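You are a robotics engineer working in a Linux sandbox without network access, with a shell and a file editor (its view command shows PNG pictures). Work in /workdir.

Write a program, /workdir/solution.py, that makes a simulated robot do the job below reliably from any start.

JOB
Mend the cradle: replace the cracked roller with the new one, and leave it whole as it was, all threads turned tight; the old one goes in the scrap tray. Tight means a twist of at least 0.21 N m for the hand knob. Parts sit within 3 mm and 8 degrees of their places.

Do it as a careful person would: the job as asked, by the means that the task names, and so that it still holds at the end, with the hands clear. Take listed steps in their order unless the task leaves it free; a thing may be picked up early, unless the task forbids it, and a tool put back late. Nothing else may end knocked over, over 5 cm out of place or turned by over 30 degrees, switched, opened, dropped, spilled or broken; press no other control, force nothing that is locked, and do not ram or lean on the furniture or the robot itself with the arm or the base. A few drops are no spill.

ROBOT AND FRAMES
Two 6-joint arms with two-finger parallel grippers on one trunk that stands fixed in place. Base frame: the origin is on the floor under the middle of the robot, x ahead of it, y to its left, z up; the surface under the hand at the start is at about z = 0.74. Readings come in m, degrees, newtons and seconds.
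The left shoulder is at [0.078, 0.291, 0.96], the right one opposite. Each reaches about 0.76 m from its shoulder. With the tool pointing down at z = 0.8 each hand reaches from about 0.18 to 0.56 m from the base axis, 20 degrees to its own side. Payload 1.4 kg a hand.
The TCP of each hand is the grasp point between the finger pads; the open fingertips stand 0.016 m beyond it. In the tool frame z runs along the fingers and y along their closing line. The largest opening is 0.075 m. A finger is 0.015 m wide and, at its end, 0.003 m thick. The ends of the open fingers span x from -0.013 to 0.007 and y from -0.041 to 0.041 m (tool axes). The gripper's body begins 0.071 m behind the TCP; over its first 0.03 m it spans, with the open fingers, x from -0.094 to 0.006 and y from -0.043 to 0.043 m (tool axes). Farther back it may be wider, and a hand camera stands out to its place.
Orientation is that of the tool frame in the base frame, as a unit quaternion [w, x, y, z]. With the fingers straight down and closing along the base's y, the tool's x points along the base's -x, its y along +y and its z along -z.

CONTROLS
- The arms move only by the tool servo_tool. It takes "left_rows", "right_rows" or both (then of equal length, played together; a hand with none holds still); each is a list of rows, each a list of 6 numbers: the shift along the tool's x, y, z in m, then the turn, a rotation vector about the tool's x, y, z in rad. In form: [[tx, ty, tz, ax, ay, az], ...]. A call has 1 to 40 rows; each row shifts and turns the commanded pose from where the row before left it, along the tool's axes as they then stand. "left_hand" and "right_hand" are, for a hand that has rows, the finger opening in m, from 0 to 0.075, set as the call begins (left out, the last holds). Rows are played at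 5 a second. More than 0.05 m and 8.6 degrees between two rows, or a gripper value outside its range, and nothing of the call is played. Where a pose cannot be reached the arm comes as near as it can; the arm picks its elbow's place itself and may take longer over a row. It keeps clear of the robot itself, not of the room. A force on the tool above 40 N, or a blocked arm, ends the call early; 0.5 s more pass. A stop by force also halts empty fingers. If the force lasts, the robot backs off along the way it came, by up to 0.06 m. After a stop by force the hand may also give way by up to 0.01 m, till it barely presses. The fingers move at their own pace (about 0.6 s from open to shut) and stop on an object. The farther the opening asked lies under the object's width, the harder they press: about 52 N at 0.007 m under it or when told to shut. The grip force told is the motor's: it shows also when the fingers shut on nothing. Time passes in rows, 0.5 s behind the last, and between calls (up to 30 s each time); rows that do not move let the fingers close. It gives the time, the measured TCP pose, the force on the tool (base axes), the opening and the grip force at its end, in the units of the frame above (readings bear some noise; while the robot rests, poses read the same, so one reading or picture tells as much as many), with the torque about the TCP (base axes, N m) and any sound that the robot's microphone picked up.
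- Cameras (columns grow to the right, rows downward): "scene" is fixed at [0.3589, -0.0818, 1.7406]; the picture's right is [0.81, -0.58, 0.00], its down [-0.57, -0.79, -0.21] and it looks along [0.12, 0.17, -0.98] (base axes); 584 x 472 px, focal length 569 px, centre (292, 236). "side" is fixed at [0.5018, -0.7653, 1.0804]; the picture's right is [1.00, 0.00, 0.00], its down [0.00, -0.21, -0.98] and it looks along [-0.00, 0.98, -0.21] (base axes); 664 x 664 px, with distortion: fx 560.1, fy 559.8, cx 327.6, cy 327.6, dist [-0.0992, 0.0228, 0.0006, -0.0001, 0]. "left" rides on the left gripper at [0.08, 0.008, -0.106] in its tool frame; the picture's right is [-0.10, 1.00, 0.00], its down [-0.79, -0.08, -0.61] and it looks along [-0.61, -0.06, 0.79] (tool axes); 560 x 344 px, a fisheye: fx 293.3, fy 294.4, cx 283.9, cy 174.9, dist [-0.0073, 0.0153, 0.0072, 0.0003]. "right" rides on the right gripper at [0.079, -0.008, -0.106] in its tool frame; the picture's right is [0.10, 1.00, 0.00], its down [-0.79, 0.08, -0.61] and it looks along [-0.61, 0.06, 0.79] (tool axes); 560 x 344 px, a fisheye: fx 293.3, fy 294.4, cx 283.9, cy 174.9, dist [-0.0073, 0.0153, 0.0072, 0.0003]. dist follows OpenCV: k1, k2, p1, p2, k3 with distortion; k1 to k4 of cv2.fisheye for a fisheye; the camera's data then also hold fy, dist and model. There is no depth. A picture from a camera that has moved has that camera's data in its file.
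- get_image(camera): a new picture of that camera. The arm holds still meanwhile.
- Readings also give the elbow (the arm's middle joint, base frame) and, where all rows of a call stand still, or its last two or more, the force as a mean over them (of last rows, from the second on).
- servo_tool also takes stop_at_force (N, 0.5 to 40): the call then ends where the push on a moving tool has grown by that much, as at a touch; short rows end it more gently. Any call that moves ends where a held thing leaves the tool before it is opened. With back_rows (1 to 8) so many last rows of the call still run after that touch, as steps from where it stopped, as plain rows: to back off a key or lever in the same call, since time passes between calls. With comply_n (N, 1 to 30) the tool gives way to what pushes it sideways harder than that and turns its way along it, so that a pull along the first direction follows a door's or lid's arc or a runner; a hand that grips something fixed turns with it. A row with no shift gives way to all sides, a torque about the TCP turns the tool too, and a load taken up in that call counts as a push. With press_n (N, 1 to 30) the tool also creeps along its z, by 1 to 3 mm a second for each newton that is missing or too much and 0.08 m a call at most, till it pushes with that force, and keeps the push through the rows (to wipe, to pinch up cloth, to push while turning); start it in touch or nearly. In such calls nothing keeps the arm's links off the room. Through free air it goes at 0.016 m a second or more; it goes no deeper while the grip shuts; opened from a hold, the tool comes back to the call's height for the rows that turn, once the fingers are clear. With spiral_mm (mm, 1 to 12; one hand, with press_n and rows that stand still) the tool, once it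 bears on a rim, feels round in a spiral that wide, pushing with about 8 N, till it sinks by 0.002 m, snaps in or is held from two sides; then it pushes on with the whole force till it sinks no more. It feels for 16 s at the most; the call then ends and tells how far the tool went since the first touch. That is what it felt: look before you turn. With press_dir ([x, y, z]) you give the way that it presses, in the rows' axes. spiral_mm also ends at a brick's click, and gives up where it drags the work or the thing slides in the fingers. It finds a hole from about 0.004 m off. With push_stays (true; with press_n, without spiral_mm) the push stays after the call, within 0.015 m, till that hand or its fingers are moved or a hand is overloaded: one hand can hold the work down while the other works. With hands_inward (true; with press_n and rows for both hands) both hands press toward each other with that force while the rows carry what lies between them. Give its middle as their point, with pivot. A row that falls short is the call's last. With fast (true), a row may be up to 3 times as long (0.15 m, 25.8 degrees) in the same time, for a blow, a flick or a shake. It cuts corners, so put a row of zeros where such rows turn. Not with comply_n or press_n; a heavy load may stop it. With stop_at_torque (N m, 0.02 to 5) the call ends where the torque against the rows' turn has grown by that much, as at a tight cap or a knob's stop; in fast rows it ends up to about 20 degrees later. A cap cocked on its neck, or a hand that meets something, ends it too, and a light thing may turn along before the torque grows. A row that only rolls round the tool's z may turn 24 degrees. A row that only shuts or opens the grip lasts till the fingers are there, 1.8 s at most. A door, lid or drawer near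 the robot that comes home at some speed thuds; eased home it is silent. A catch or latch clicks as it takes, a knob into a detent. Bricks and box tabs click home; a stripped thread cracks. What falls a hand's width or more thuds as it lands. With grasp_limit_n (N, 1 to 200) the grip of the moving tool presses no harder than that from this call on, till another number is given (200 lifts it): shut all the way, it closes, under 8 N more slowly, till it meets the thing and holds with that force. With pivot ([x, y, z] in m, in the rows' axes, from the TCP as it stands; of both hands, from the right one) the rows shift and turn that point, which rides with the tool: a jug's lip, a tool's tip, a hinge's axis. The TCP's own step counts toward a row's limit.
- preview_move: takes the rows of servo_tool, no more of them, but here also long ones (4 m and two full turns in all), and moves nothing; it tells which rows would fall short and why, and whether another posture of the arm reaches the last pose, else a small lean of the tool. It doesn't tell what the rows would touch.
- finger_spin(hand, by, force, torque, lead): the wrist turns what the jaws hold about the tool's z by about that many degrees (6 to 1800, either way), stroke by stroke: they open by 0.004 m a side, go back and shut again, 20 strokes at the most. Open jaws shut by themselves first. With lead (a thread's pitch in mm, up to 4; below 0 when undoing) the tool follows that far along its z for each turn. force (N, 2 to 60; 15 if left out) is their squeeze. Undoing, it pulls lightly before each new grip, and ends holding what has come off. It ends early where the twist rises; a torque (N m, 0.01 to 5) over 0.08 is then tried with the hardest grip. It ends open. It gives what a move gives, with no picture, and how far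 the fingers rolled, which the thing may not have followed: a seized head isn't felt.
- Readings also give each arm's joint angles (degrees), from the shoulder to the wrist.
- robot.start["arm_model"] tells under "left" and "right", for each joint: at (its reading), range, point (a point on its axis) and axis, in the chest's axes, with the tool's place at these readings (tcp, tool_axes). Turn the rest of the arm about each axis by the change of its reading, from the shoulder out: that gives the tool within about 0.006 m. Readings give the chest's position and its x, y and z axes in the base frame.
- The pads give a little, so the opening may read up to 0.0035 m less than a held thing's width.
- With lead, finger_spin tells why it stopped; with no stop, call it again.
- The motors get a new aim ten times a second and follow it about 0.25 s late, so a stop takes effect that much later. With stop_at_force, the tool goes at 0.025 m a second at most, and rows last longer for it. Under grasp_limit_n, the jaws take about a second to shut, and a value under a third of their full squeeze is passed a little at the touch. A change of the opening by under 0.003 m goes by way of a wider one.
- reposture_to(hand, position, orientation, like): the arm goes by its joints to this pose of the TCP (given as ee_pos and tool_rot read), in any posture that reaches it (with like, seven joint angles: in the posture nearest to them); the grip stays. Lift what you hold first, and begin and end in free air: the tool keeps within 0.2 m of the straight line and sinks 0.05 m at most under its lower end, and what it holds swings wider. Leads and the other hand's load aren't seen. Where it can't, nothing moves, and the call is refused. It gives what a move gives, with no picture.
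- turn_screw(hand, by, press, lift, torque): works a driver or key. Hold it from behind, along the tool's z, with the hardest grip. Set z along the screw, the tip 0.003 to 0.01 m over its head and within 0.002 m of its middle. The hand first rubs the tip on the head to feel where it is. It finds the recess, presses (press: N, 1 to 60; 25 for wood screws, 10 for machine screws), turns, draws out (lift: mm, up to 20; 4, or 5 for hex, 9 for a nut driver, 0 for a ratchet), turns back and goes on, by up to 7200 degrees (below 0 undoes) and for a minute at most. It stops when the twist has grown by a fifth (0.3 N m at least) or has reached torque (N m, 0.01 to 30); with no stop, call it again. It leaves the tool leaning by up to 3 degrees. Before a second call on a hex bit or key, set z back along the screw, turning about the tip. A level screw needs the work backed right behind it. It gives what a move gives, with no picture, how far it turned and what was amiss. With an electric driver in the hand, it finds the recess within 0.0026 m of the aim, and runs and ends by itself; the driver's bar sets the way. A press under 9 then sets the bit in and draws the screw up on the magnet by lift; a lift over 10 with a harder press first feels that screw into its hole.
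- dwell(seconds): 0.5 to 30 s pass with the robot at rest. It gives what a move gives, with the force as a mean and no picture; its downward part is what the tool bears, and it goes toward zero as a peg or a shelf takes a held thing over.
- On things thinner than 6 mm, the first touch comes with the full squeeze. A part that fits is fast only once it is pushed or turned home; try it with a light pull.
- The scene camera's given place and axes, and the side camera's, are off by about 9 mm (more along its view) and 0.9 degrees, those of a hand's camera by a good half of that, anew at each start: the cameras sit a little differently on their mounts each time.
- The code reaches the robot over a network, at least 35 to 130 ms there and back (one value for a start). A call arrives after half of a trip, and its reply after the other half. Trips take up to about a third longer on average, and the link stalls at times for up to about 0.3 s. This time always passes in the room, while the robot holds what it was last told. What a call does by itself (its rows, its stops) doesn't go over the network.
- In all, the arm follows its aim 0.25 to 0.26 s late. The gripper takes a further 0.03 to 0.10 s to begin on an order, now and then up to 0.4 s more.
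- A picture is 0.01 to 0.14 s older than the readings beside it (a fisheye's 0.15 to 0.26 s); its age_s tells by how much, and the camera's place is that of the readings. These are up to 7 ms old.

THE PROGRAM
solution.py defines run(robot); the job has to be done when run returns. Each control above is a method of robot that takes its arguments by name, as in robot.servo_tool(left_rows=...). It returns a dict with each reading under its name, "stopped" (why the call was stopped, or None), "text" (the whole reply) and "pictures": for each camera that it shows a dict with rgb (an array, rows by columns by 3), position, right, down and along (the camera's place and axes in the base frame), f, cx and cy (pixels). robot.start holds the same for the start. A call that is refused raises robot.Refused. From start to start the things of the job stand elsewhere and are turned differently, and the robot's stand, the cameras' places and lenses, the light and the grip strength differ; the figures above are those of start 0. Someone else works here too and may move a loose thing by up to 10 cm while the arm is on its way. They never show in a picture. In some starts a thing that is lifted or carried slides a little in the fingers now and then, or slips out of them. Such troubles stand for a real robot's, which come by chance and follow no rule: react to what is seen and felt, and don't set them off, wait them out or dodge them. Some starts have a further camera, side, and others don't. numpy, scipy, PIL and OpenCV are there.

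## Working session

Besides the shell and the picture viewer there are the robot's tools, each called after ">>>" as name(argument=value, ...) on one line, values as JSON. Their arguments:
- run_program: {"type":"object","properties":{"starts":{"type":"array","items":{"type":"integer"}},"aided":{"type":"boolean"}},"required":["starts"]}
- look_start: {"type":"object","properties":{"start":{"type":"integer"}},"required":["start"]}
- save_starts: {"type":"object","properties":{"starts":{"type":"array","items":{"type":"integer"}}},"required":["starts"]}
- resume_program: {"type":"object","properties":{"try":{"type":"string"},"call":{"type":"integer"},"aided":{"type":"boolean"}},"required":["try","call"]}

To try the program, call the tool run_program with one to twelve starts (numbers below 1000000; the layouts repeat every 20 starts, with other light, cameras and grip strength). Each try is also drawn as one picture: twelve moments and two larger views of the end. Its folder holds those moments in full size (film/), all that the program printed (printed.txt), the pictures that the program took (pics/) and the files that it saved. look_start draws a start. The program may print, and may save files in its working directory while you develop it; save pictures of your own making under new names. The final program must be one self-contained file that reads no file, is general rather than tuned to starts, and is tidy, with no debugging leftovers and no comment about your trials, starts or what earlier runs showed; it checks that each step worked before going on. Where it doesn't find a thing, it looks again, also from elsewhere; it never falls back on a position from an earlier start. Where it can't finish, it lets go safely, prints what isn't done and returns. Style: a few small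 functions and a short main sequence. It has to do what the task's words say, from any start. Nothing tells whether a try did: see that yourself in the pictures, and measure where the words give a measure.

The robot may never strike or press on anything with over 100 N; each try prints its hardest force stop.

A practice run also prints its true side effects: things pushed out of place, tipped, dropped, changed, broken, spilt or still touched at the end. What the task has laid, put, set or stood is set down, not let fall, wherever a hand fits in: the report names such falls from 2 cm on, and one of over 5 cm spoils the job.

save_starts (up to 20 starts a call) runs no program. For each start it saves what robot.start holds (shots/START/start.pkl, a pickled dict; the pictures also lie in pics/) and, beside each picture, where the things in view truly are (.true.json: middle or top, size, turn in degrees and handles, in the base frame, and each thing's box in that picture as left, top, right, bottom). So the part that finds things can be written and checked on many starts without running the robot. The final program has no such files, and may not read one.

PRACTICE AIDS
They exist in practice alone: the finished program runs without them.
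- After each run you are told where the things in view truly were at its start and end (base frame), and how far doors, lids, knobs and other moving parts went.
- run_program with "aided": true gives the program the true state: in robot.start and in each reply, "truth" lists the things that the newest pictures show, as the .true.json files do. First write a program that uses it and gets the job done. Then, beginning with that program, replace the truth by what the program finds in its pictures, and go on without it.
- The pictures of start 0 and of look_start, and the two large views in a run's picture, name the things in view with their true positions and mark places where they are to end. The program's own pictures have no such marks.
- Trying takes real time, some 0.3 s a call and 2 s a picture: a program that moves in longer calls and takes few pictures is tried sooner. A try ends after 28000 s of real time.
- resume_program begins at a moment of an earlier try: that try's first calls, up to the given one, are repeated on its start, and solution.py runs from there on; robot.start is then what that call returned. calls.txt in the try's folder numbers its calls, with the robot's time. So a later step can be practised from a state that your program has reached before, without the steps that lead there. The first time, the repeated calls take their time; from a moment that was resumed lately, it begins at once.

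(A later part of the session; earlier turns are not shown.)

```bash
cd /workdir/dev && cat plans.py top.py rec.py ex13.py
```

```text
# ------------------------------------------------------------------ planning

def strain(bench, arm, tools, opening):
    """How awkward each tool pose is; infinite where it is out of reach or the hand would hit something."""
    cost = np.full(tools.shape[:-2], np.inf)
    tilt = np.degrees(np.arccos(np.clip(-tools[..., 2, 2], -1, 1)))
    near = (tilt < 66) & (np.linalg.norm(tools[..., :3, 3] - 0.17 * tools[..., :3, 2] - arm.true.points[0], axis=-1) < 0.62)
    if near.any():
        q, ok = arm.true.solve(tools[near])
        near[near], hull = ok, hand_hull(opening)
        gap = np.minimum(bench.clearance(arm, q[ok], hull[np.linalg.norm(hull, axis=1) > 0.045]),
                         apply(tools[near], hull)[..., 2].min(-1) - TABLE + 0.012)
        q = np.degrees(q[ok])
        margin = np.minimum(q - np.degrees(arm.true.limits[0]), np.degrees(arm.true.limits[1]) - q).min(-1)
        cost[near] = (tilt[near] / 30 + (np.maximum(0, 58 - q[:, 2]) / 16) ** 2 + (np.maximum(0, 12 - margin) / 6) ** 2
                      + (np.maximum(0, 0.02 - gap) / 0.01) ** 2 + np.where(gap < 0.003, np.inf, 0))
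    return cost


def pick_costs(bench, thing, place, hands):
    """The strain of each of a thing's grasps at a place, for each of the hands."""
    return np.array([strain(bench, arm, place @ thing.grasps, thing.opening) + thing.awkward for arm in hands])


def put_costs(bench, thing, goals, hands):
    """The least strain with which each of a thing's grasps, in each of the hands, brings it to one of the goals."""
    alike = len(ROLLS) if thing.parts[0].shape is SPOOL else 1
    grasps = thing.turns[::2] @ thing.grasps[:len(thing.grasps) // alike, None]
    return np.tile([np.min([strain(bench, arm, goal @ grasps, thing.opening).min(1) for goal in goals], axis=0)
                    for arm in hands], alike)


def free_places(bench, thing):
    """Poses in which a thing would lie on the bare table with room around it, nearest to the cradle first."""
    blocked = ~bench.bare | bench.kept & (thing is not bench.frame) | grown(under(bench.solids(but=[thing])), 0.01)
    for part in bench.leaflet:
        blocked |= grown(under([replace(part, at=upright(part.at, 0))]), 0.01)
    room = ndimage.distance_transform_edt(~blocked) * CELL
    centres = GRID[::5, ::5][room[::5, ::5] > thing.parts[0].shape.box[1, :2].min()] + (TABLE + thing.height) * UP
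    centres = centres[np.argsort(np.linalg.norm(centres - bench.cradle.at[:3, 3], axis=1))[:500]]
    headings = {LOBES: [0], SPOOL: range(0, 180, 30), PLATE: range(0, 360, 15)}[thing.parts[0].shape]
    places = np.array([shift(*centre) for centre in centres]).reshape(-1, 1, 4, 4) @ [yawed(h) for h in headings]
    gaps = room[cells(apply(places, corners(thing.parts)))].min(-1)
    places, gaps = places[gaps > 0.004], gaps[gaps > 0.004]
    costs = (np.maximum(0, 0.035 - gaps) / 0.018) ** 2 + np.linalg.norm(places[:, :3, 3] - thing.pose[:3, 3], axis=1) / 0.2
    return places, costs


def best_of(costs, what):
    if not np.isfinite(costs).any():
        raise Trouble(f"no hand can {what}")
    say("   plan", what, "%.1f" % costs.min())  #D
    return np.unravel_index(np.argmin(costs), costs.shape)


def plan_aside(bench, thing):
    """The hand and grasp that best take a thing to a free place, and that place."""
    picks = pick_costs(bench, thing, thing.pose, bench.hands)
    ways = np.array([(hand, grasp) for hand, row in enumerate(picks) for grasp in np.argsort(row)[:4]])
    places, costs = free_places(bench, thing)
    way, place = best_of(np.array([picks[hand, grasp] + costs + strain(
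        bench, bench.hands[hand], places @ thing.grasps[grasp], thing.opening) for hand, grasp in ways]),
        f"put the {thing.name} aside")
    return bench.hands[ways[way, 0]], thing.grasps[ways[way, 1]], places[place]


@dataclass
class Strokes:
    """How a hand turns a knob: tilted so, between two headings."""
    arm: Arm
    tilt: float
    low: float
    high: float

    @property
    def step(self):
        """Degrees a row: the more the hand is tilted, the farther the arm has to swing."""
        return np.interp(self.tilt, [0, 25, 45], [17, 8, 6])


def plan_strokes(bench, knob):
    axis, headings, tilts = shift(*bench.seat(knob)[:3, 3]), np.arange(-180, 181, 5), range(0, 46, 5)
    tools = axis @ knob_grasps(headings, tilts).reshape(len(tilts), -1, 4, 4)
    costs, spans = np.array([strain(bench, arm, tools, knob.opening) for arm in bench.hands]), {180: 0, 120: 1, 60: 3.5}
    worst = [ndimage.maximum_filter1d(costs, span // 5 + 1, mode="constant", cval=np.inf) + extra for span, extra in spans.items()]
    span, hand, tilt, middle = best_of(np.array(worst), "turn the hand knob")
    half = list(spans)[span] / 2
    say("   strokes", bench.hands[hand].side, tilts[tilt], headings[middle] - half, headings[middle] + half)  #D
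    return Strokes(bench.hands[hand], tilts[tilt], headings[middle] - half, headings[middle] + half)


# ------------------------------------------------------------------ the table from above

CELL, CORNER = 0.004, np.array([0.0, -1.0])
GRID = np.dstack([*(np.mgrid[:260, :450] * CELL + CORNER[:, None, None]), np.zeros((260, 450))])


def cells(points):
    index = np.round((points[..., :2] - CORNER) / CELL).astype(int).clip(0, np.array(GRID.shape[:2]) - 1)
    return index[..., 0], index[..., 1]


def from_above(view, image, z):
    """An image of the view laid on the grid at the height z; NaN outside the picture and where it is hidden."""
    laid = view.sample(image.astype(np.float32), apply(inverse(view.pose), GRID + z * UP))
    for part in view.hiding:
        seen, back = ~np.isnan(laid), inverse(part.at)
        hidden = hides(part.shape, apply(back, GRID[seen] + z * UP), (back @ view.pose)[:3, 3])
        laid[seen] = np.where(hidden, np.nan, laid[seen])
    return laid


def grown(mask, radius):
    return ndimage.distance_transform_edt(~mask) * CELL <= radius if mask.any() else mask


def around(T, radius):
    return np.linalg.norm((GRID - T[:3, 3])[..., :2], axis=2) < radius


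def under(parts, points=GRID):
    """Which of the points lie under the boxes of upright parts."""
    local = [(apply(inverse(part.at), points)[..., :2], part.shape.box[:, :2]) for part in parts]
    return sum((((xy >= box[0]) & (xy <= box[1])).all(-1) for xy, box in local), np.zeros(points.shape[:-1], bool))


def template(parts, paint, patch):
    """The cells that parts fill with this paint, counted against those next to them. "any" is their edge."""
    inside = np.any([under([part], patch) & part.shape.holds(apply(inverse(part.at), patch) * [1, 1, 0])
                     for part in parts if part.paint == paint], axis=0)
    if paint == "any":
        inside = grown(inside, CELL) & grown(~inside, CELL)
    fringe = grown(inside, 0.012) & ~inside
    return inside / inside.sum() - fringe / fringe.sum()


def search(maps, parts, headings, allowed):
    """For each heading, the allowed place where parts best match the maps of their paints: (score, pose), best first."""
    reach = int(np.hypot(*corners(parts)[:, :2].T).max() / CELL) + 5
    patch, found = np.dstack([*np.mgrid[-reach:reach + 1, -reach:reach + 1] * CELL, np.zeros((2 * reach + 1,) * 2)]), []
    for angle in headings:
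        score = allowed * np.mean([cv2.filter2D(image, -1, template(placed(yawed(angle), parts), paint, patch))
                                   for paint, image in maps.items()], axis=0)
        index = np.unravel_index(np.argmax(score), score.shape)
        found.append((score[index], shift(*GRID[index] + TABLE * UP) @ yawed(angle)))
    return sorted(found, key=lambda match: -match[0])


def spot(view, parts, headings, allowed=True, unknown=True):
    """Search a picture for a model that stands on the table, by its colours if it has any."""
    marks = [part for part in parts if part.paint in ("green", "brown", "red")] or parts[:1]
    z = TABLE + marks[0].at[2, 3] + marks[0].shape.box[:, 2].mean()
    maps = {paint: np.nan_to_num(from_above(view, view.mask(paint), z), nan=0.3) * unknown
            for paint in {part.paint for part in marks}}
    return search(maps, marks, headings, allowed & unknown)


def bare_table(view, footprints):
    """The cells of the plain surface round things that stand on the table, and a little way past the picture's edge."""
    ring = grown(footprints, 0.06) & ~grown(footprints, 0.02)
    shade = view.sample(view.channels["light"], apply(inverse(view.pose), GRID + TABLE * UP))
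    plain = (from_above(view, view.mask("any"), TABLE) < 0.5) & (shade > 0.55 * np.nanpercentile(shade[ring], 70))
    past, nearest = ndimage.distance_transform_edt(grown(np.isnan(shade), 0.008), return_indices=True)
    labels = ndimage.label(~grown(~plain[tuple(nearest)] | (past * CELL > 0.07), 0.012))[0]
    touching = np.bincount(labels[ring], minlength=labels.max() + 1) > 30
    return grown(touching[labels] & (labels > 0), 0.012)


def find_leaflet(view, bare, known):
    """The leaning leaflet as an obstacle: it begins where the bare table ends in front of its green pictures."""
    green = np.where(known, np.nan, from_above(view, view.mask("green"), TABLE + 0.072))
    pictures = ndimage.binary_opening(green > 0.5)
    if not pictures.any():
        return []
    covered = np.where(np.isnan(from_above(view, view.mask("green"), TABLE)) | known, 0.5, ~bare)
    parts = [Part(Prism([rectangle(0.21, 0.04)], 0, 1), shift(y=0.04), "print")] + [
        Part(Prism([rectangle(0.035, 0.03)], 0, 1), shift(x, 0.036), "green") for x in (0, 0.135)]
    foot = search({"print": covered, "green": np.nan_to_num(green, nan=0.1)}, parts,
                  heading(GRID[pictures].mean(0)) + np.arange(-150, -29, 3), grown(pictures, 0.2))[0][1]
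    return [Part(CARD, foot @ pose(turn=(np.radians(65), 0, 0)))]

import pickle, glob, os
np.set_printoptions(precision=2, suppress=True, linewidth=200)
REPLAY = None
class Rec:
    def __init__(s, robot):
        s.robot = robot; s.start = robot.start; s.Refused = robot.Refused; s.notes = []; s.truth = {}; s.t = 0; s.n = 0; s.old = []
        if REPLAY:
            s.old = pickle.load(open(f"/workdir/runs/{REPLAY[0]}/log.pkl", "rb"))[:REPLAY[1] + 1]; s.start = s.old[0][2]
        s.log = [("start", {}, s.start)]
        s.take(s.start)
    def take(s, r):
        s.t = r.get("time_s", s.t)
        if "truth" in r: s.truth = r["truth"]
        if "left_ee_pos" in r: s.last = r
    def __getattr__(s, name):
        def call(**kw):
            s.n += 1
            if s.n < len(s.old):
                n0, kw0, r2 = s.old[s.n]; assert n0 == name, f"replay differs at {s.n}: {n0} {name}"
                s.log.append(s.old[s.n]); r = dict(r2)
                if r.get("pictures"): r["pictures"] = {c: {**p, "rgb": cv2.imdecode(p["rgb"], 1)} for c, p in r["pictures"].items()}
                s.take(r); return r
            r = getattr(s.robot, name)(**kw); s.take(r)
            r2 = dict(r)
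            if r.get("pictures"):
                r2["pictures"] = {c: {**p, "rgb": cv2.imencode(".png", p["rgb"], [cv2.IMWRITE_PNG_COMPRESSION, 1])[1]} for c, p in r["pictures"].items()}
            s.log.append((name, kw, r2))
            if r.get("stopped"): s.say("STOP", r["stopped"])
            return r
        return call
    def say(s, *a):
        s.notes.append(f"[{s.n} {s.t:.0f}s] " + " ".join(str(x) for x in a))
    def dump(s):
        pickle.dump(s.log, open("log.pkl", "wb")); pickle.dump(FITS, open("fits.pkl", "wb")); open("notes.txt", "w").write("\n".join(s.notes) + "\n")
def things(R, name): return [t for t in R.truth if t["name"] == name]
def err(A, B): return np.r_[(A[:3, 3] - B[:3, 3]) * 1000, np.degrees(rotvec(A @ inverse(B)))]
def true_of(bench, thing, T=None):
    names = {"cradle": "roller cradle", "new roller": "roller"}
    c = things(REC, names.get(thing.name, thing.name))
    if not c: return None
    T = thing.pose if T is None else T
    return min(c, key=lambda t: np.linalg.norm(np.array(t["centre"]) - T[:3, 3]))
def versus(bench, thing, T=None):
    T = thing.pose if T is None else T
    t = true_of(bench, thing, T)
    if t is None: return ""
    return "| truth-me %s yaw %.0f foot %.3f tilt %s" % (((np.array(t["centre"][:2]) - T[:2, 3]) * 1000).round(), (t["yaw"] - heading(T[:, 1]) + 180) % 180 - 90, t["foot_top_z"][0], t["tilt"])
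def in_cradle(bench, thing):
    t, c = true_of(bench, thing), true_of(bench, bench.cradle)
    if t is None or c is None: return ""
    yaw = c["yaw"] + 180 * round((heading(bench.cradle.at[:, 0]) - c["yaw"]) / 180)
    p = apply(inverse(shift(*c["centre"][:2], TABLE) @ yawed(yaw) @ bench.seats[thing]), t["centre"]) - [0, 0, {"hand knob": .008, "keeper frame": .015}.get(thing.name, 0)]
    return "%s yaw %.0f tilt %s" % ((p * 1000).round(1), (t["yaw"] - c["yaw"] + 90) % 180 - 90, t["tilt"])
FITS = []
def shot(view, found):
    parts = placed(inverse(view.pose) @ found.pose, found.parts); hiding = placed(inverse(view.pose), view.hiding)
    uv = [view.pixels(visible_outline(view, p, parts + list(hiding))[0]) for p in parts if p.paint]
    FITS.append((REC.n, np.vstack(uv).astype(np.float32)))
def run(robot):
    global say, REC
    R = REC = Rec(robot); say = R.say
    try: job(R)
    except Exception:
        import traceback; R.say(traceback.format_exc()); print(traceback.format_exc().split("\n")[-2][-120:])
    R.dump()

def job(robot):
    bench = Bench(robot)
    attempt(bench, get_ready)
    knob = max(bench.knobs, key=lambda k: plan_strokes(bench, k).tilt)
    attempt(bench, unscrew, knob)
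    strokes = plan_strokes(bench, knob); arm = strokes.arm
    for block in range(5):
        grasps = knob_grasps(range(0, 360, 15), [strokes.tilt])
        take(bench, arm, knob, grasps[best_of(strain(bench, arm, knob.pose @ grasps, knob.opening), "reach the hand knob")])
        towards = np.clip(arm.true.azimuth(bench.seat(knob)), strokes.low, strokes.high)
        turn = yawed(towards + 90 - heading((bench.seat(knob) @ inverse(knob.at))[:, 1]))
        out = yawed(arm.true.azimuth(bench.seat(knob)))[:3, :3]
        over = lambda h, short=0: shift(*out[:, 0] * -short + h * UP) @ bench.seat(knob) @ turn @ inverse(knob.at)
        def state():
            miss = knob.pose[:3, 3] - bench.seat(knob)[:3, 3]; ray = unit(knob.pose[:3, 3] - (arm.pose @ inverse(arm.mount))[:3, 3])
            perp = np.linalg.norm(np.cross(miss - 0.007 * UP, ray))
            t = in_cradle(bench, knob); p = np.array([float(x) for x in t[1:t.index("]")].split()])
            true = out.T @ bench.cradle.at[:3, :3] @ p
            return miss, ray, perp, "est %s perp %.1f true %s %s" % ((out.T @ miss * 1000).round(1), perp * 1000, true.round(1), t[t.index("tilt"):])
        def check(tag):
            bench.look(arm, bench.cradle); miss, ray, perp, text = state()
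            ok = perp < 0.002 and abs(miss[2] - 0.007) < 0.004
            say("   R", tag, "IN" if ok else "out", text)
            if not ok and abs(miss[2] - 0.013) < 0.0045:
                knob.at = inverse(arm.pose) @ shift(*ray * np.clip((0.013 - miss[2]) / ray[2], -0.007, 0.007)) @ knob.pose
            return ok
        travel(bench, arm, over(0.041)); bench.look(arm, bench.cradle, span=30)
        arm.land(over(0.029), within=0.003, lever=0.01)
        for k in range(4):
            v = (k + block) % 4; short = (0.002, 0.004, 0, 0)[v]
            for height, within in ((0.021, 0.002), (0.018, 0.001)):
                bench.look(arm, bench.cradle); arm.land(over(height, short), within, 0.01, tries=6)
            say("   R", k, v, "tilt", strokes.tilt, "off-az %.0f" % (towards - arm.true.azimuth(bench.seat(knob))), "above", state()[3])
            arm.settle(0.023)
            if not check(f"{k} {v} settle"):
                if v < 2: arm.sweep(0.004 - out[:, 0] @ state()[0]); arm.settle(0.006)
                else: arm.feel_for_hole((4, 7)[v - 2])
                check(f"{k} {v} second")
            arm.rise(0.026 - state()[0][2], 0.004)
        arm.rise(0.01); bench.look(arm); lay_aside(bench, knob)
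```

```bash
cd /workdir/dev && cat chain.py fitting.py shapes.py; ls ../runs/ | tail -5; ls ../runs/019*
```

```text
# ------------------------------------------------------------------ kinematics

JOINTS = [0, 1, 3, 4, 5, 6]


class Chain:
    """An arm's kinematics, for one posture or many at once."""

    def __init__(self, start, side):
        model, chest = start["arm_model"][side], np.array(start["chest position"])
        self.rest, self.limits = np.radians(model["at"])[JOINTS], np.radians(model["range"])[JOINTS].T + [[0.07], [-0.07]]
        self.limits[0, 2] = np.radians(23)     # short of the straight elbow
        self.axes, self.points = unit(np.array(model["axis"])[JOINTS]), np.array(model["point"])[JOINTS] + chest
        self.base, self.tool = np.eye(4), pose(model["tcp"] + chest, rotvec(np.array(model["tool_axes"]).T))
        self.twists = np.zeros((6, 4, 4))
        self.twists[:, :3, :3] = np.cross(np.eye(3), self.axes[:, None])
        self.twists[:, :3, 3] = np.cross(self.points, self.axes)

    def links(self, q):
        """The motion of each link from where it is in the model's posture."""
        angle = (q - self.rest)[..., None, None]
        turns = np.eye(4) + np.sin(angle) * self.twists + (1 - np.cos(angle)) * (self.twists @ self.twists)
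        return np.stack(list(accumulate(np.moveaxis(turns, -3, 0), np.matmul, initial=self.base))[1:], axis=-3)

    def forward(self, q):
        return self.links(q)[..., 5, :, :] @ self.tool

    def azimuth(self, T):
        return heading(T[..., :3, 3] - self.points[0])

    def linearise(self, T, q):
        """What the tool is short of the pose T, as a shift and a turn, and each joint's effect on the tool."""
        links = self.links(q)
        now = links[..., 5, :, :] @ self.tool
        axes, points = (np.einsum("...jab,jb->...ja", links[..., :3, :3], v) for v in (self.axes, self.points))
        rates = np.concatenate([np.cross(axes, now[..., None, :3, 3] - points - links[..., :3, 3]), axes], axis=-1)
        return np.concatenate([(T - now)[..., :3, 3], rotvec(T @ inverse(now))], axis=-1), rates

    def step(self, T, q, damping):
        """The small change of the posture q that brings the tool nearer to the pose T."""
        miss, rates = (x * np.repeat([1, 0.2], 3) for x in self.linearise(T, q))
        return np.linalg.solve(rates @ rates.T + damping ** 2 * np.eye(6), rates @ miss)

    def solve(self, T, q=None, beyond=0.0):
        """The postures that come nearest to the tool poses T, and whether they reach them. Out of reach, the
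        orientation gives way first."""
        if q is None:
            q = np.radians([0, 40, 80, 50, 90, 0] + np.multiply.outer(self.azimuth(T), np.eye(6)[0] * self.axes[0, 2]))
        low, high = self.limits + [[-beyond], [beyond]]
        weight = np.repeat([1, 0.05], 3)
        for _ in range(14):
            miss, rates = (x * weight for x in self.linearise(T, q))
            if abs(miss).max() < 1e-6:
                break
            for _ in range(2):
                step = np.linalg.solve(rates @ np.swapaxes(rates, -1, -2) + 2e-6 * np.eye(6), rates @ miss[..., None])[..., 0]
                rates = rates * ~((q <= low) & (step < 0) | (q >= high) & (step > 0))[..., None]
            q = np.clip(q + step / np.maximum(1, abs(step).max(-1, keepdims=True) / 0.5), low, high)
        return q, abs(miss).max(-1) < 2e-4


# ------------------------------------------------------------------ pictures and outline fitting

@dataclass
class Part:
    """A shape at its place in a model. paint names the channel in which it stands out (None: it only hides
    others); play is how far it may lie from that place (m, m, m, degrees, degrees, degrees). A part that is
    not solid hides nothing."""
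    shape: object
    at: np.ndarray
    paint: str = None
    play: tuple = (0, 0, 0, 0, 0, 0)
    solid: bool = True


def placed(T, parts, **changes):
    return [replace(part, at=T @ part.at, **changes) for part in parts]


class View:
    """A picture: its lens, the camera's pose, white-balanced channels and the parts that stand in the way."""

    def __init__(self, picture):
        self.pose, self.hiding = shift(*picture["position"]), []
        self.pose[:3, :3] = Rotation.from_matrix(np.c_[picture["right"], picture["down"], picture["along"]]).as_matrix()
        self.focal = np.array([picture["f"], picture.get("fy", picture["f"])])
        self.centre = np.array([picture["cx"], picture["cy"]])
        self.fisheye = np.r_[picture["dist"][::-1], 1] if picture.get("model") == "fisheye" else None
        self.rgb = cv2.GaussianBlur(picture["rgb"].astype(np.float32), (0, 0), 0.8)
        value = self.rgb.max(2)
        pale = (value >= np.percentile(value, 55)) & (np.ptp(self.rgb, axis=2) < 0.25 * value)
        self.rgb /= np.median(self.rgb[pale], axis=0) if pale.sum() > 1000 else np.percentile(value, 80)
        r, g, b = np.moveaxis(self.rgb, -1, 0)
        self.channels = {"dark": -self.rgb.max(2), "light": self.rgb.min(2), "any": self.rgb.mean(2),
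                         "green": 2 * g - r - b, "brown": 2 * np.minimum(r - g, g - b), "red": 2 * r - g - b}

    def mask(self, paint):
        """Which pixels have this paint; "any" stands for those on an edge."""
        r, g, b = np.moveaxis(self.rgb / (self.rgb.max(2, keepdims=True) + 0.05), -1, 0)
        if paint == "any":
            slopes = np.gradient(np.log(cv2.GaussianBlur(self.rgb, (0, 0), 0.8) + 0.1), axis=(0, 1))
            return np.hypot(*slopes).max(2) > 0.016
        reddish = g - b < 0.35 * (r - g)
        return {"green": g - np.maximum(r, b) > 0.15, "red": (r - g > 0.18) & reddish,
                "brown": (r - b > 0.17) & (r - g > 0.09) & ~reddish, "dark": self.rgb.max(2) < 0.5}[paint]

    def pixels(self, points):
        """Pixel of each point of the camera's frame."""
        off = np.linalg.norm(points[..., :2], axis=-1, keepdims=True) + 1e-12
        angle = np.arctan2(off, points[..., 2:]).clip(0, 1.45)
        spread = np.tan(angle) if self.fisheye is None else angle * np.polyval(self.fisheye, angle ** 2)
        return points[..., :2] / off * spread * self.focal + self.centre

    def sample(self, image, points):
        """The image's values at a 2D array of points of the camera's frame; NaN outside the picture."""
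        uv = self.pixels(points).astype(np.float32)
        return cv2.remap(image, uv, None, cv2.INTER_LINEAR, borderValue=(np.nan,) * 4)

    def edges(self, paint, points, normals, reach):
        """How many pixels outward of each outline point an edge lies, and how much it counts (0 to 1)."""
        steps = np.arange(-reach - 1.5, reach + 1.6, 0.5)
        pixel = np.linalg.norm(points, axis=1) / self.focal[0]
        profile = self.sample(self.channels[paint], points[:, None] + normals[:, None] * np.outer(pixel, steps)[..., None])
        drop = np.nan_to_num(profile[:, :-2] - profile[:, 2:])
        drop = 3 * abs(drop) if paint == "any" else drop
        best = np.argmax((drop * np.exp(-0.5 * (steps[1:-1] / reach) ** 2))[:, 1:-1], axis=1) + 1
        a, b, c = (drop[np.arange(len(points)), best + i] for i in (-1, 0, 1))
        fine = np.clip(0.5 * (a - c) / np.minimum(a - 2 * b + c, -1e-6), -1, 1)
        return steps[best + 1] + 0.5 * fine, np.clip((b - 0.015) / 0.06, 0, 1)


def visible_outline(view, part, others):
    """The outline points of a part (camera frame) that are in the picture and hidden by nothing."""
    points, normals = part.shape.outline(inverse(part.at)[:3, 3])
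    points, normals = apply(part.at, points), normals @ part.at[:3, :3].T
    uv = view.pixels(points)
    seen = (uv > 4).all(1) & (uv < np.array(view.rgb.shape[1::-1]) - 5).all(1)
    points, normals = points[seen], normals[seen]
    seen = np.ones(len(points), bool)
    for other in others:
        back = inverse(other.at)
        for side in () if not other.solid else (1,) if other is part else (1, -1):
            probe = points + side * 0.0012 * normals - 0.003 * unit(points)
            seen &= ~hides(other.shape, apply(back, probe), back[:3, 3])
    return points[seen], normals[seen]


def coarse_turn(view, parts, hiding, span):
    """The turn of the camera, up to span pixels, that best lays the parts' outlines on their colours."""
    grid = np.mgrid[-span:span + 1:3, -span:span + 1:3].reshape(2, -1).T
    score = -0.002 * np.linalg.norm(grid, axis=1)
    for part in parts:
        if part.paint not in (None, "any"):
            points, normals = visible_outline(view, part, parts + hiding)
            across = normals * np.linalg.norm(points, axis=1, keepdims=True) * 3 / view.focal[0]
            if len(points):
                inner, outer = (cv2.remap(view.channels[part.paint], (view.pixels(points + s * across) + grid[:, None])
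                                          .astype(np.float32), None, cv2.INTER_LINEAR, borderValue=np.nan) for s in (-1, 1))
                score += np.nan_to_num(inner - outer).clip(-0.25, 0.25).sum(1)
    du, dv = grid[np.argmax(score)] / view.focal
    return pose(turn=(-dv, du, 0))


def twist_rows(T, points, normals):
    """How the outline moves outward for a small shift and turn along the axes of T."""
    return np.c_[normals @ T[:3, :3], np.cross(points - T[:3, 3], normals) @ T[:3, :3]]


def as_radians(play):
    return np.r_[play[:3], np.radians(play[3:])]


@dataclass
class Fit:
    pose: np.ndarray    # of the model
    parts: list         # with their places in the model as found
    match: list         # for each part, the share of its visible outline that lies on an edge
    seen: list          # for each part, the number of visible outline points

    def share(self):
        return np.dot(self.match, self.seen) / max(sum(self.seen), 40)


def fit(view, expected, parts, doubt, span=0, reaches=(10, 7, 5, 3, 2, 2)):
    """Lay a model's outline on the picture's edges, about as far as doubt from its expected pose."""
    start, hiding = inverse(view.pose) @ expected, placed(inverse(view.pose), view.hiding)
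    scale = np.concatenate([as_radians(doubt)] + [as_radians(part.play) for part in parts])
    x = np.zeros(len(scale))
    if span:
        moved = inverse(start) @ coarse_turn(view, placed(start, parts), hiding, span) @ start
        x[:6] = np.r_[moved[:3, 3], rotvec(moved)] / np.where(scale[:6] > 0, scale[:6], np.inf)

    def posed():
        twists = (x * scale).reshape(-1, 2, 3)
        return start @ pose(*twists[0]), [replace(p, at=p.at @ pose(*t)) for p, t in zip(parts, twists[1:])]

    for reach in reaches:
        T, now = posed()
        in_camera = placed(T, now)
        rows, gaps, weights, match, seen = [np.zeros((0, len(x)))], [[]], [[]], [0.0] * len(parts), [0] * len(parts)
        for i, part in enumerate(in_camera):
            points, normals = visible_outline(view, part, in_camera + hiding) if part.paint else ((), ())
            if len(points):
                gap, weight = view.edges(part.paint, points, normals, reach)
                row = np.zeros((len(points), len(x)))
                row[:, :6] = twist_rows(T, points, normals)
                row[:, 6 * i + 6:6 * i + 12] = twist_rows(part.at, points, normals)
                rows.append(row * scale * view.focal[0] / np.linalg.norm(points, axis=1, keepdims=True))
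                gaps.append(gap)
                weights.append(weight)
                match[i], seen[i] = np.mean((abs(gap) < 1.3) & (weight > 0.15)), len(points)
        rows, gaps, weights = np.vstack(rows), np.concatenate(gaps), np.concatenate(weights)
        step = np.zeros(len(x))
        for width in (reach, reach / 2, reach / 3, reach / 4):
            w = weights / (1 + ((gaps - rows @ step) / width) ** 2) ** 2 / (0.5 * reach) ** 2
            step = np.linalg.solve(rows.T * w @ rows + np.eye(len(x)), rows.T * w @ gaps - x)
        x += step
    T, now = posed()
    return Fit(view.pose @ T, now, match, seen)


# ------------------------------------------------------------------ shapes
# A shape has a bounding box, tells which points it holds, and gives its outline as seen from an eye:
# points on it, with the outward direction square to the line of sight.

def rectangle(x, y):
    return np.array([[x, -y], [x, y], [-x, y], [-x, -y]])


def circle(radius, count=24):
    angle = np.arange(count) * 2 * np.pi / count
    return np.c_[np.cos(angle), np.sin(angle)] * np.reshape(radius, (-1, 1))


def along_edges(corners, spacing):
    """Evenly spread points on a polyline, and its direction at each."""
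    points, tangents = [], []
    for a, b in zip(corners[:-1], corners[1:]):
        count = int(np.ceil(np.linalg.norm(b - a) / spacing))
        points.append(a + np.outer((np.arange(count) + 0.5) / count, b - a))
        tangents.append(np.tile(unit(b - a), (count, 1)))
    return np.vstack(points), np.vstack(tangents)


def outward(points, tangents, away, eye):
    normal = unit(np.cross(tangents, points - eye))
    return normal * np.sign((normal * away).sum(1, keepdims=True))


class Prism:
    """An upright prism. Its rim runs anticlockwise, that of a hole in it clockwise."""

    def __init__(self, rims, low, high, spacing=0.003, top_only=False):
        flat = np.vstack(rims)
        self.box = np.array([[*flat.min(0), low], [*flat.max(0), high]])
        self.mask = np.zeros(np.ptp(flat, axis=0).__mul__(2000).astype(int)[::-1] + 2, np.uint8)
        cv2.fillPoly(self.mask, [np.round((rim - flat.min(0)) * 2000).astype(np.int32) for rim in rims], 1)
        edges = [along_edges(np.pad(np.vstack([rim, rim[:1]]), ((0, 0), (0, 1))), spacing) for rim in rims]
        self.points, self.tangents = (np.vstack(x) for x in zip(*edges))
        self.top_only = top_only

    def holds(self, points):
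        i = np.round((points[..., :2] - self.box[0, :2]) * 2000).astype(int)
        return self.mask[i[..., 1].clip(0, self.mask.shape[0] - 1), i[..., 0].clip(0, self.mask.shape[1] - 1)] > 0

    def outline(self, eye):
        side = np.cross(self.tangents, UP)
        facing = ((eye - self.points) * side).sum(1) > 0
        found = []
        for z, cap in ((self.box[1, 2], 1), (self.box[0, 2], -1)):
            on_rim = facing != (cap * (eye[2] - z) > 0)
            if self.top_only:
                on_rim = np.full(len(side), cap > 0)
            points = self.points[on_rim] + z * UP
            away = side[on_rim] + (0 if self.top_only else cap * UP)
            found.append((points, outward(points, self.tangents[on_rim], away, eye)))
        return tuple(np.vstack(x) for x in zip(*found))


class Spool:
    """A roller's waisted body, about the y axis."""
    half, end, waist = 0.0578, 0.0235, 0.0137
    box = np.array([[-end, -half, -end], [end, half, end]])

    def radius(self, y):
        u = (y / self.half) ** 2
        return self.waist + (self.end - self.waist) * u + u * (1 - u) * (0.0076 + 0.0026 * u)

    def slope(self, y):
        return (self.radius(y + 1e-5) - self.radius(y - 1e-5)) / 2e-5

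    def holds(self, points):
        return np.hypot(points[..., 0], points[..., 2]) < self.radius(points[..., 1])

    def outline(self, eye):
        y = np.tile(np.linspace(-0.96, 0.96, 30) * self.half, 2)
        graze = (self.radius(y) + self.slope(y) * (eye[1] - y)) / np.hypot(eye[0], eye[2])
        angle = np.arctan2(eye[2], eye[0]) + np.repeat([1, -1], 30) * np.arccos(graze.clip(-1, 1))
        flank = np.c_[self.radius(y) * np.cos(angle), y, self.radius(y) * np.sin(angle)]
        found = [(flank[abs(graze) < 1], unit(np.c_[np.cos(angle), -self.slope(y), np.sin(angle)])[abs(graze) < 1])]
        spokes = np.insert(circle(1, 40), 1, 0, axis=1)
        for cap in (-1, 1):
            rim = spokes * self.end + [0, cap * self.half, 0]
            side = spokes - [0, self.slope(cap * self.half), 0]
            on_rim = (((eye - rim) * side).sum(1) > 0) != (cap * eye[1] > self.half)
            normals = outward(rim, np.cross(spokes, [0, 1, 0]), side + [0, 2 * cap, 0], eye)
            found.append((rim[on_rim], normals[on_rim]))
        return tuple(np.vstack(x) for x in zip(*found))


class Finger:
    """The finger on the tool's +y (side 1) or -y side (-1); its pad lies in the plane y = 0."""
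    EDGE = np.array([[-38.2, 0, -30], [-22.7, 0, -5], [-6.2, 0, 16], [5.5, 0, 16], [5.5, 2.75, 16],
                     [8.2, 5.96, -14.3], [9.3, 15.3, -40]]) / 1000

    def __init__(self, side):
        self.side = side
        self.box = np.sort([[-0.09, -0.002 * side, -0.07], [0.011, 0.034 * side, 0.018]], axis=0)

    def holds(self, points):
        x, y, z = np.moveaxis(points, -1, 0)
        return (x > 0.72 * z - 0.022) & (y * self.side < np.interp(z, [-0.06, -0.014, 0.016], [0.028, 0.008, 0.005]))

    def outline(self, eye):
        points, tangents = along_edges(self.EDGE * [1, self.side, 1], 0.0025)
        return points, unit(np.cross(tangents, points - eye)) * self.side


def hides(shape, points, eye):
    """Which of the points the shape hides from the eye."""
    ray = eye - points
    ray = np.where(abs(ray) < 1e-9, 1e-9, ray)
    walls = (shape.box[:, None] - points) / ray
    enter, leave = walls.min(0).max(1).clip(0, None), walls.max(0).min(1).clip(None, 1)
    hidden = enter < leave
    steps = enter[hidden, None] + np.outer((leave - enter)[hidden], np.linspace(0.02, 0.98, 24))
    hidden[hidden] = shape.holds(points[hidden, None] + steps[..., None] * ray[hidden, None]).any(1)
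    return hidden

019_start17
019_start2
019_start3
019_start8
019_start9
../runs/019_start1:
calls.txt
film
film.png
fits.pkl
log.pkl
notes.txt
pics
printed.txt
solution.py

../runs/019_start12:
calls.txt
film
film.png
fits.pkl
log.pkl
notes.txt
pics
printed.txt
solution.py

../runs/019_start13:
calls.txt
film
film.png
fits.pkl
log.pkl
notes.txt
pics
printed.txt
solution.py

../runs/019_start17:
calls.txt
film
film.png
fits.pkl
log.pkl
notes.txt
pics
printed.txt
solution.py

../runs/019_start2:
calls.txt
film
film.png
fits.pkl
log.pkl
notes.txt
pics
printed.txt
solution.py

../runs/019_start3:
calls.txt
film
film.png
fits.pkl
log.pkl
notes.txt
pics
printed.txt
solution.py

../runs/019_start8:
calls.txt
film
film.png
fits.pkl
log.pkl
notes.txt
pics
printed.txt
solution.py

../runs/019_start9:
calls.txt
film
film.png
fits.pkl
log.pkl
notes.txt
pics
printed.txt
solution.py
```

```bash
cd /workdir/runs; awk -F'[][ ]' '($2>=200 && $2<=290)' 019_start9/notes.txt | grep -v -E "land| cal |find" | cut -c1-190 | head -40; echo ======; awk -F'[][ ]' '($2>=215 && $2<=275)' 019_start13/notes.txt | grep -v -E "land| cal |find" | cut -c1-190 | head -40
```

```text
[200 440s]    stroke 0.0292 [-0.07  0.06 -0.34 -0.33  0.26 -1.09] true [-0.5 -0.8  6. ] yaw -3 tilt 0
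[205 451s]    stroke 0.0302 [ 2.33 -0.02  0.67 -0.51  0.02 -1.08] true [-0.5 -0.8  6. ] yaw 56 tilt 0
[210 462s]    stroke 0.0308 [ 0.3  -0.01  2.34 -0.49  0.16 -1.09] true [-0.5 -0.8  6. ] yaw -63 tilt 0
[215 473s]    stroke 0.029 [-1.55 -0.18 -3.3  -0.43  0.95 -1.02] true [-0.5 -0.8  6. ] yaw -3 tilt 0
[220 484s]    stroke 0.0299 [ 0.65 -0.2  -0.7  -0.3   0.54 -0.48] true [-0.5 -0.8  6. ] yaw 56 tilt 0
[225 495s]    stroke 0.0308 [ 0.61 -0.03 -0.5  -0.37  0.48 -1.11] true [-0.5 -0.8  7. ] yaw -65 tilt 0
[230 506s]    stroke 0.029 [-0.19  0.1  -0.45 -0.18  0.39 -1.11] true [-0.5 -0.8  7. ] yaw -3 tilt 0
[231 508s]    pull -0.2
[237 520s]    stroke 0.03 [ 1.17  0.15  1.36 -0.34 -0.11 -1.48] true [-0.5 -0.8  7. ] yaw 56 tilt 0
[238 521s]    pull -0.2
[245 535s]    stroke 0.0306 [ 1.76 -0.21  3.45 -0.61  0.07 -0.56] true [-0.5 -0.8  7. ] yaw -65 tilt 0
[246 537s]    pull -0.3
[252 549s]    stroke 0.0293 [-1.34  0.04 -0.13 -0.23  0.92 -1.15] true [-0.5 -0.8  7. ] yaw -5 tilt 0
[253 551s]    pull 0.2
[259 563s]    stroke 0.0301 [ 0.26 -0.7   1.89 -0.08 -0.25 -1.43] true [-1.   0.1 12. ] yaw 53 tilt 1
[260 564s]    pull 3.9
[266 581s] TROUBLE the fingers are not on the hand knob
[266 581s] STEP unscrew
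[269 585s]    travel left [861.83 150.    23.54] [  98.3   516.76 1020.  ]
[271 592s]    plan turn the hand knob 7.4
[271 592s]    strokes left 40 -60.0 0.0
[271 592s]    travel left [882.66 100.    23.04] [554.81  19.35 870.66]
[275 603s]    look cradle 0.63 179 [ 0.26 -0.76  0.94 -0.07 -0.2   0.26]
[278 607s]    look cradle 0.64 200 [0.74 0.67 0.14 0.09 0.19 0.13]
[285 623s] TROUBLE the fingers are not on the hand knob
[285 623s] STEP unscrew
[288 627s]    travel left [866.19 150.    25.  ] [  98.3   516.76 1020.  ]
[290 634s]    plan turn the hand knob 7.4
[290 634s]    strokes left 40 -60.0 0.0
[290 634s]    travel left [894.66 100.    24.41] [554.78  19.27 870.66]
======
[215 448s]    stroke 0.0307 [-11.56  -2.68 -16.47  -1.7    3.29  -0.43] true [-0.4  1.2  6. ] yaw 76 tilt 0
[220 458s]    stroke 0.0286 [-11.1   -2.79 -16.89  -1.68   3.19  -0.41] true [-0.4  1.2  7. ] yaw -45 tilt 0
[221 461s]    pull -2.0
[227 473s]    stroke 0.0304 [-11.59  -3.86 -19.53  -2.25   3.51  -1.16] true [-0.4  1.2  7. ] yaw 12 tilt 0
[228 475s]    pull -1.5
[234 488s]    stroke 0.0308 [-12.46  -3.6  -16.73  -2.47   3.74  -0.31] true [-0.4  1.2  7. ] yaw 72 tilt 0
[235 490s]    pull -1.4
[241 502s]    stroke 0.0305 [-11.91  -3.11 -17.07  -2.09   3.41  -0.64] true [-0.4  1.2  7. ] yaw -59 tilt 0
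[242 505s]    pull 1.8
[248 517s]    stroke 0.0286 [-11.68  -3.08 -17.95  -1.61   3.45  -0.71] true [-0.4  1.2  7. ] yaw -1 tilt 0
[249 519s]    pull 1.2
[255 532s]    stroke 0.0305 [ 6.96  0.89  4.13  0.06 -1.78 -0.17] true [-10.  -12.6  29. ] yaw 59 tilt 4
[256 533s]    pull 6.7
[257 535s]    pull 30.5
[260 537s]    hand hand knob 0.74 65 [-5.05 -0.28 -0.3  -0.18 -0.96  0.14]
[260 537s]    plan put the hand knob aside 3.3
[260 537s]    travel right [784.72 200.    25.  ] [ 570.21 -179.74  784.72]
[261 546s] STOP stopped in row 19 (right hand): the force on the tool passed its limit at 46 N (the readings are from after the stop); the commanded pose is now the measured one
[262 547s]    short [ -1.73  10.28 -12.34 -15.87   8.56   7.52]
[262 547s] TROUBLE the right arm stopped in row 19 (right hand): the force on the tool passed its limit at 46 N (the readings are from after the stop); the commanded pose is now the measured
[262 547s] STEP unscrew
[263 549s]    plan put the hand knob aside 2.6
[263 549s]    travel right [784.72   0.    25.  ] [ 490.21 -159.74  784.72]
[264 551s]       arrived [-1.07 -4.04 -2.07  0.34  0.4  -0.08]
[271 559s]       sink [4.56 5.57 3.08 0.19 0.24]
[274 563s]    laid hand knob dz -1.4 | truth-me [-19.   4.] yaw -53 foot 0.740 tilt 0
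[274 563s]    travel right [790.99   0.    24.84] [  98.1  -516.56 1020.  ]
```

```bash
cd /workdir/dev; cat u4.py tr.py ovs.py | head -70
```

```text
import pickle,sys,numpy as np,re
np.set_printoptions(precision=1,suppress=True,linewidth=200)
run=sys.argv[1]; L=pickle.load(open(f'/workdir/runs/{run}/log.pkl','rb'))
for i in range(int(sys.argv[2]),int(sys.argv[3])):
    n,kw,r=L[i]
    if n!='servo_tool': print(i,n); continue
    side='left' if 'left_rows' in kw else 'right'; rows=np.array(kw[side+'_rows'])
    print(i,side,len(rows),{k:v for k,v in kw.items() if 'rows' not in k},r['time_s'],np.array(r[side+'_joint angles'])[[0,1,3,4,5,6]],'F',np.array(r[side+'_wrist_force']),'w %.1f'%(r[side+'_gripper_width']*1000),'|',r['text'].split('time_s')[0][:int(sys.argv[4]) if len(sys.argv)>4 else 200].replace('\n',' '))
import pickle,sys
L=pickle.load(open(f'/workdir/runs/{sys.argv[1]}/log.pkl','rb'))
for i in map(int,sys.argv[3:]):
    print(i,L[i][0],[(t['centre'],t['yaw'],t['tilt'],t['foot_top_z']) for t in L[i][2].get('truth',[]) if any(n in t['name'] for n in sys.argv[2].split(','))])
# python ovs.py scale cols run:call run:call ...
exec(open('/workdir/dev/dv.py').read())
sc=float(sys.argv[1]); ims=[]; C={}
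for a in sys.argv[3:]:
    run,n=a.split(':'); n=int(n); run=run.replace('/','_start')
    if run not in C: C={run:(pickle.load(open(f'/workdir/runs/{run}/log.pkl','rb')),pickle.load(open(f'/workdir/runs/{run}/fits.pkl','rb')))}
    L,F=C[run]
    while not L[n][2].get('pictures'): n-=1
    p=list(L[n][2]['pictures'].values())[0]; im=cv2.imdecode(p['rgb'],1)[...,::-1]; k0=344/im.shape[0]; s=sc*k0; im=cv2.resize(im,None,fx=s,fy=s,interpolation=cv2.INTER_CUBIC)
    for k,(m,uv) in enumerate([f for f in F if f[0]==n]):
        for u in uv: cv2.circle(im,tuple(((u+.5)*s*16-8).astype(int)),12,[(0,0,255),(255,255,0)][k%2],-1,cv2.LINE_AA,4)
    W,H=int(560*sc),int(344*sc); o=np.zeros((H,W,3),np.uint8); o[:min(H,im.shape[0]),:min(W,im.shape[1])]=im[:H,:W]
    ims.append(cv2.putText(o,f'{run[9:]}:{n}',(5,15),0,.6,(0,0,255),2))
grid(ims,int(sys.argv[2]))
```

```bash
cd /workdir/dev; python u4.py 019_start9 258 268 0; python tr.py 019_start9 knob 259 260 261 262 263 264 265 266; echo; python u4.py 019_start13 210 222 0;  python u4.py 019_start13 254 263 0; python tr.py 019_start13 cradle 254 260 261 263; grep strokes ../runs/019_start13/notes.txt; grep "stroke " ../runs/019_start13/notes.txt | head -20 | cut -c1-120
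```

```text
258 left 2 {'left_hand': 0} 559.6 [ 23.8  66.7  42.7  38.8  67.7 -34. ] F [-4.3  3.1  3.7] w 30.1 | 
259 left 12 {'fast': True} 562.7 [ 31.9  62.8  49.7  33.  108.9  19.2] F [-5.4  4.8 -1. ] w 30.1 | 
260 left 5 {} 564.3 [ 31.8  62.4  49.1  34.2 109.4  20.3] F [ 0.5  0.5 -1.3] w 30.1 | 
261 left 4 {} 565.8 [ 31.9  62.4  50.4  32.5 108.5  18.6] F [-1.1  0.5  1.1] w 30.1 | 
262 left 2 {'left_hand': 0.058} 567.1 [ 31.9  62.4  50.5  32.2 108.2  18.4] F [-0.3 -0.2  1.4] w 58.0 | 
263 left 12 {'fast': True} 570.1 [ 23.5  65.2  41.9  39.7  67.8 -33.9] F [-7.   2.6 -0.5] w 58.0 | 
264 left 7 {} 572.1 [ 23.7  65.9  43.8  37.9  67.3 -34.4] F [-0.4  0.6  1.1] w 58.0 | 
265 left 2 {'left_hand': 0} 578.0 [ 24.   66.   43.8  38.1  67.  -33.8] F [-2.   1.2  4.1] w 17.1 | 
266 left 12 {'fast': True} 581.0 [ 32.   63.6  47.5  33.7 108.4  19.5] F [-4.5  3.8 -0.8] w 15.5 | 
267 left 1 {} 581.8 [ 32.   63.7  47.1  34.2 108.7  20.5] F [-4.9  3.7  0.2] w 15.4 | 
259 servo_tool [([0.411, 0.098, 0.806], -24.0, 0, [0.798, 0.814]), ([0.598, 0.015, 0.818], 29.0, 1, [0.81, 0.827])]
260 servo_tool [([0.411, 0.098, 0.806], -24.0, 0, [0.798, 0.814]), ([0.597, 0.017, 0.823], 30.0, 1, [0.814, 0.831])]
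261 servo_tool [([0.411, 0.098, 0.806], -24.0, 0, [0.798, 0.814]), ([0.597, 0.015, 0.819], 29.0, 1, [0.811, 0.827])]
262 servo_tool [([0.411, 0.098, 0.806], -24.0, 0, [0.798, 0.814]), ([0.587, 0.004, 0.813], -39.0, 90, [0.792, 0.834])]
263 servo_tool [([0.411, 0.098, 0.806], -24.0, 0, [0.798, 0.814]), ([0.587, 0.004, 0.813], -38.0, 90, [0.792, 0.834])]
264 servo_tool [([0.411, 0.098, 0.806], -24.0, 0, [0.798, 0.814]), ([0.587, 0.004, 0.813], -38.0, 90, [0.792, 0.834])]
265 servo_tool [([0.411, 0.098, 0.806], -24.0, 0, [0.798, 0.814]), ([0.598, 0.003, 0.813], -52.0, 87, [0.792, 0.834])]
266 servo_tool [([0.411, 0.098, 0.806], -24.0, 0, [0.798, 0.814]), ([0.61, 0.01, 0.82], 2.0, 89, [0.799, 0.841])]

210 right 12 {'fast': True} 437.4 [ 19.2  70.9  37.4  49.1  55.  -45.2] F [-5.1 -0.8 -2.5] w 30.3 | 
211 right 2 {'right_hand': 0.058} 438.6 [ 19.1  71.   34.9  49.2  54.2 -46.3] F [2.2 0.9 0.6] w 57.5 | 
212 right 12 {'fast': True} 441.8 [28.5 52.6 70.6 16.1 98.8  9.9] F [-5.  -2.5  0.3] w 57.5 | 
213 right 7 {} 443.8 [28.5 53.3 72.1 13.7 99.2 10.2] F [ 0.1 -0.4  1.2] w 57.5 | 
214 right 2 {'right_hand': 0} 445.1 [28.6 53.4 72.  13.6 99.4 10.4] F [-1.1 -1.3  3. ] w 30.7 | 
215 right 12 {'fast': True} 448.2 [ 19.2  71.1  37.5  49.6  54.7 -45.4] F [-8.  -2.  -2.1] w 30.7 | 
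216 right 2 {'right_hand': 0.058} 449.3 [ 18.9  71.4  34.3  50.3  53.9 -46.3] F [1.8 1.  0.6] w 58.4 | 
217 right 12 {'fast': True} 452.3 [28.6 52.7 70.3 16.  98.2  9.3] F [-4.5 -3.   0.6] w 58.4 | 
218 right 7 {} 454.3 [28.5 53.6 71.9 13.9 99.2 10.2] F [ 0.2 -0.3  0.9] w 58.4 | 
219 right 2 {'right_hand': 0} 455.5 [28.6 53.7 71.8 13.8 99.3 10.5] F [-0.4 -0.7  3.3] w 28.6 | 
220 right 12 {'fast': True} 458.5 [ 19.2  71.1  37.4  49.5  54.7 -45.4] F [-6.8 -0.9 -3.3] w 28.6 | 
221 right 8 {} 460.9 [ 19.2  73.1  30.7  52.1  54.6 -45.7] F [ 4.   2.5 -3.5] w 28.6 | 
254 right 2 {'right_hand': 0} 528.4 [28.6 53.9 71.8 14.2 99.2 10.6] F [-1.3 -0.9  1.5] w 30.5 | 
255 right 12 {'fast': True} 531.6 [ 18.9  70.3  35.7  47.3  54.4 -45.9] F [-1.6 -0.8  0.1] w 30.5 | 
256 right 4 {} 533.0 [ 18.9  71.3  32.6  48.7  54.2 -46.3] F [0.5 0.5 0.3] w 30.5 | 
257 right 7 {} 535.3 [ 19.2  72.2  24.9  55.4  54.8 -45.4] F [ 1.8  0.5 -0.9] w 30.5 | 
258 dwell
259 dwell
260 get_image
261 right 22 {} 546.0 [ 17.   34.6 111.8  12.6  93.4   6. ] F [0.6 0.1 0.6] w 30.5 | 
262 reposture_to
254 servo_tool [([0.511, 0.035, 0.775], -38.0, 0, [0.74, 0.811])]
260 get_image [([0.511, 0.035, 0.775], -38.0, 0, [0.74, 0.811])]
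261 servo_tool [([0.511, 0.035, 0.775], -38.0, 0, [0.74, 0.811])]
263 servo_tool [([0.511, 0.035, 0.775], -38.0, 0, [0.74, 0.811])]
[46 92s]    strokes right 45 15.0 75.0
[46 92s]    strokes left 0 -125.0 55.0
[46 92s]    strokes right 45 15.0 75.0
[276 569s]    strokes right 45 15.0 75.0
[60 117s]    stroke 0.0303 [-12.53  -3.45 -19.09  -2.2    3.56  -0.7 ] true [0.2 0.4 0. ] yaw 58 tilt 0
[65 127s]    stroke 0.0305 [-10.87  -2.09 -15.97  -1.73   3.05  -0.62] true [0.2 0.4 0. ] yaw -62 tilt 0
[70 138s]    stroke 0.0288 [-3.61 -0.49 -5.7  -0.99  1.28 -1.05] true [0.2 0.4 1. ] yaw -3 tilt 0
[75 149s]    stroke 0.0289 [ -6.57  -2.78 -10.25  -1.81   2.1   -0.79] true [-0.4  1.2  1. ] yaw 47 tilt 0
[80 159s]    stroke 0.0305 [-12.21  -2.85 -18.29  -1.85   3.6   -0.52] true [-0.4  1.2  1. ] yaw -74 tilt 0
[85 170s]    stroke 0.0306 [-11.14  -3.07 -17.61  -1.8    3.25  -0.61] true [-0.4  1.2  1. ] yaw -15 tilt 0
[90 180s]    stroke 0.0287 [-11.65  -2.24 -16.56  -1.93   3.48  -0.87] true [-0.4  1.2  1. ] yaw 44 tilt 0
[95 192s]    stroke 0.0304 [-11.77  -3.67 -17.65  -2.18   3.54  -0.9 ] true [-0.4  1.2  2. ] yaw -77 tilt 0
[100 203s]    stroke 0.0308 [-10.45  -1.42 -14.7   -1.6    3.06  -0.83] true [-0.4  1.2  2. ] yaw -18 tilt 0
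[105 213s]    stroke 0.0288 [-11.05  -2.57 -18.42  -1.87   3.4   -1.14] true [-0.4  1.2  2. ] yaw 42 tilt 0
[110 223s]    stroke 0.0301 [-10.71  -2.69 -15.9   -1.99   3.2   -1.06] true [-0.4  1.2  2. ] yaw -81 tilt 0
[115 234s]    stroke 0.0308 [-12.55  -4.3  -20.91  -2.62   3.62  -0.59] true [-0.4  1.2  2. ] yaw -21 tilt 0
[120 244s]    stroke 0.0291 [-12.73  -4.   -19.48  -2.05   4.02  -0.72] true [-0.4  1.2  3. ] yaw 41 tilt 0
[125 255s]    stroke 0.0299 [-12.04  -2.59 -18.73  -2.26   3.68  -0.8 ] true [-0.4  1.2  3. ] yaw -82 tilt 0
[130 266s]    stroke 0.0306 [ -7.74   0.02 -11.4   -1.23   2.39  -0.91] true [-0.4  1.2  3. ] yaw -23 tilt 0
[135 276s]    stroke 0.0298 [-12.66  -2.91 -17.64  -2.18   3.63  -0.28] true [-0.4  1.2  3. ] yaw 38 tilt 0
[140 286s]    stroke 0.0295 [-13.93  -4.5  -21.83  -2.76   4.29  -0.55] true [-0.4  1.2  3. ] yaw -84 tilt 0
[145 297s]    stroke 0.0312 [-12.84  -4.3  -19.91  -2.61   3.89  -0.99] true [-0.4  1.2  4. ] yaw -25 tilt 0
[150 308s]    stroke 0.03 [-13.67  -4.61 -20.61  -2.31   4.19  -0.28] true [-0.4  1.2  4. ] yaw 35 tilt 0
[155 318s]    stroke 0.0287 [-12.71  -2.71 -18.8   -2.06   3.99  -0.99] true [-0.4  1.2  4. ] yaw -88 tilt 0
```

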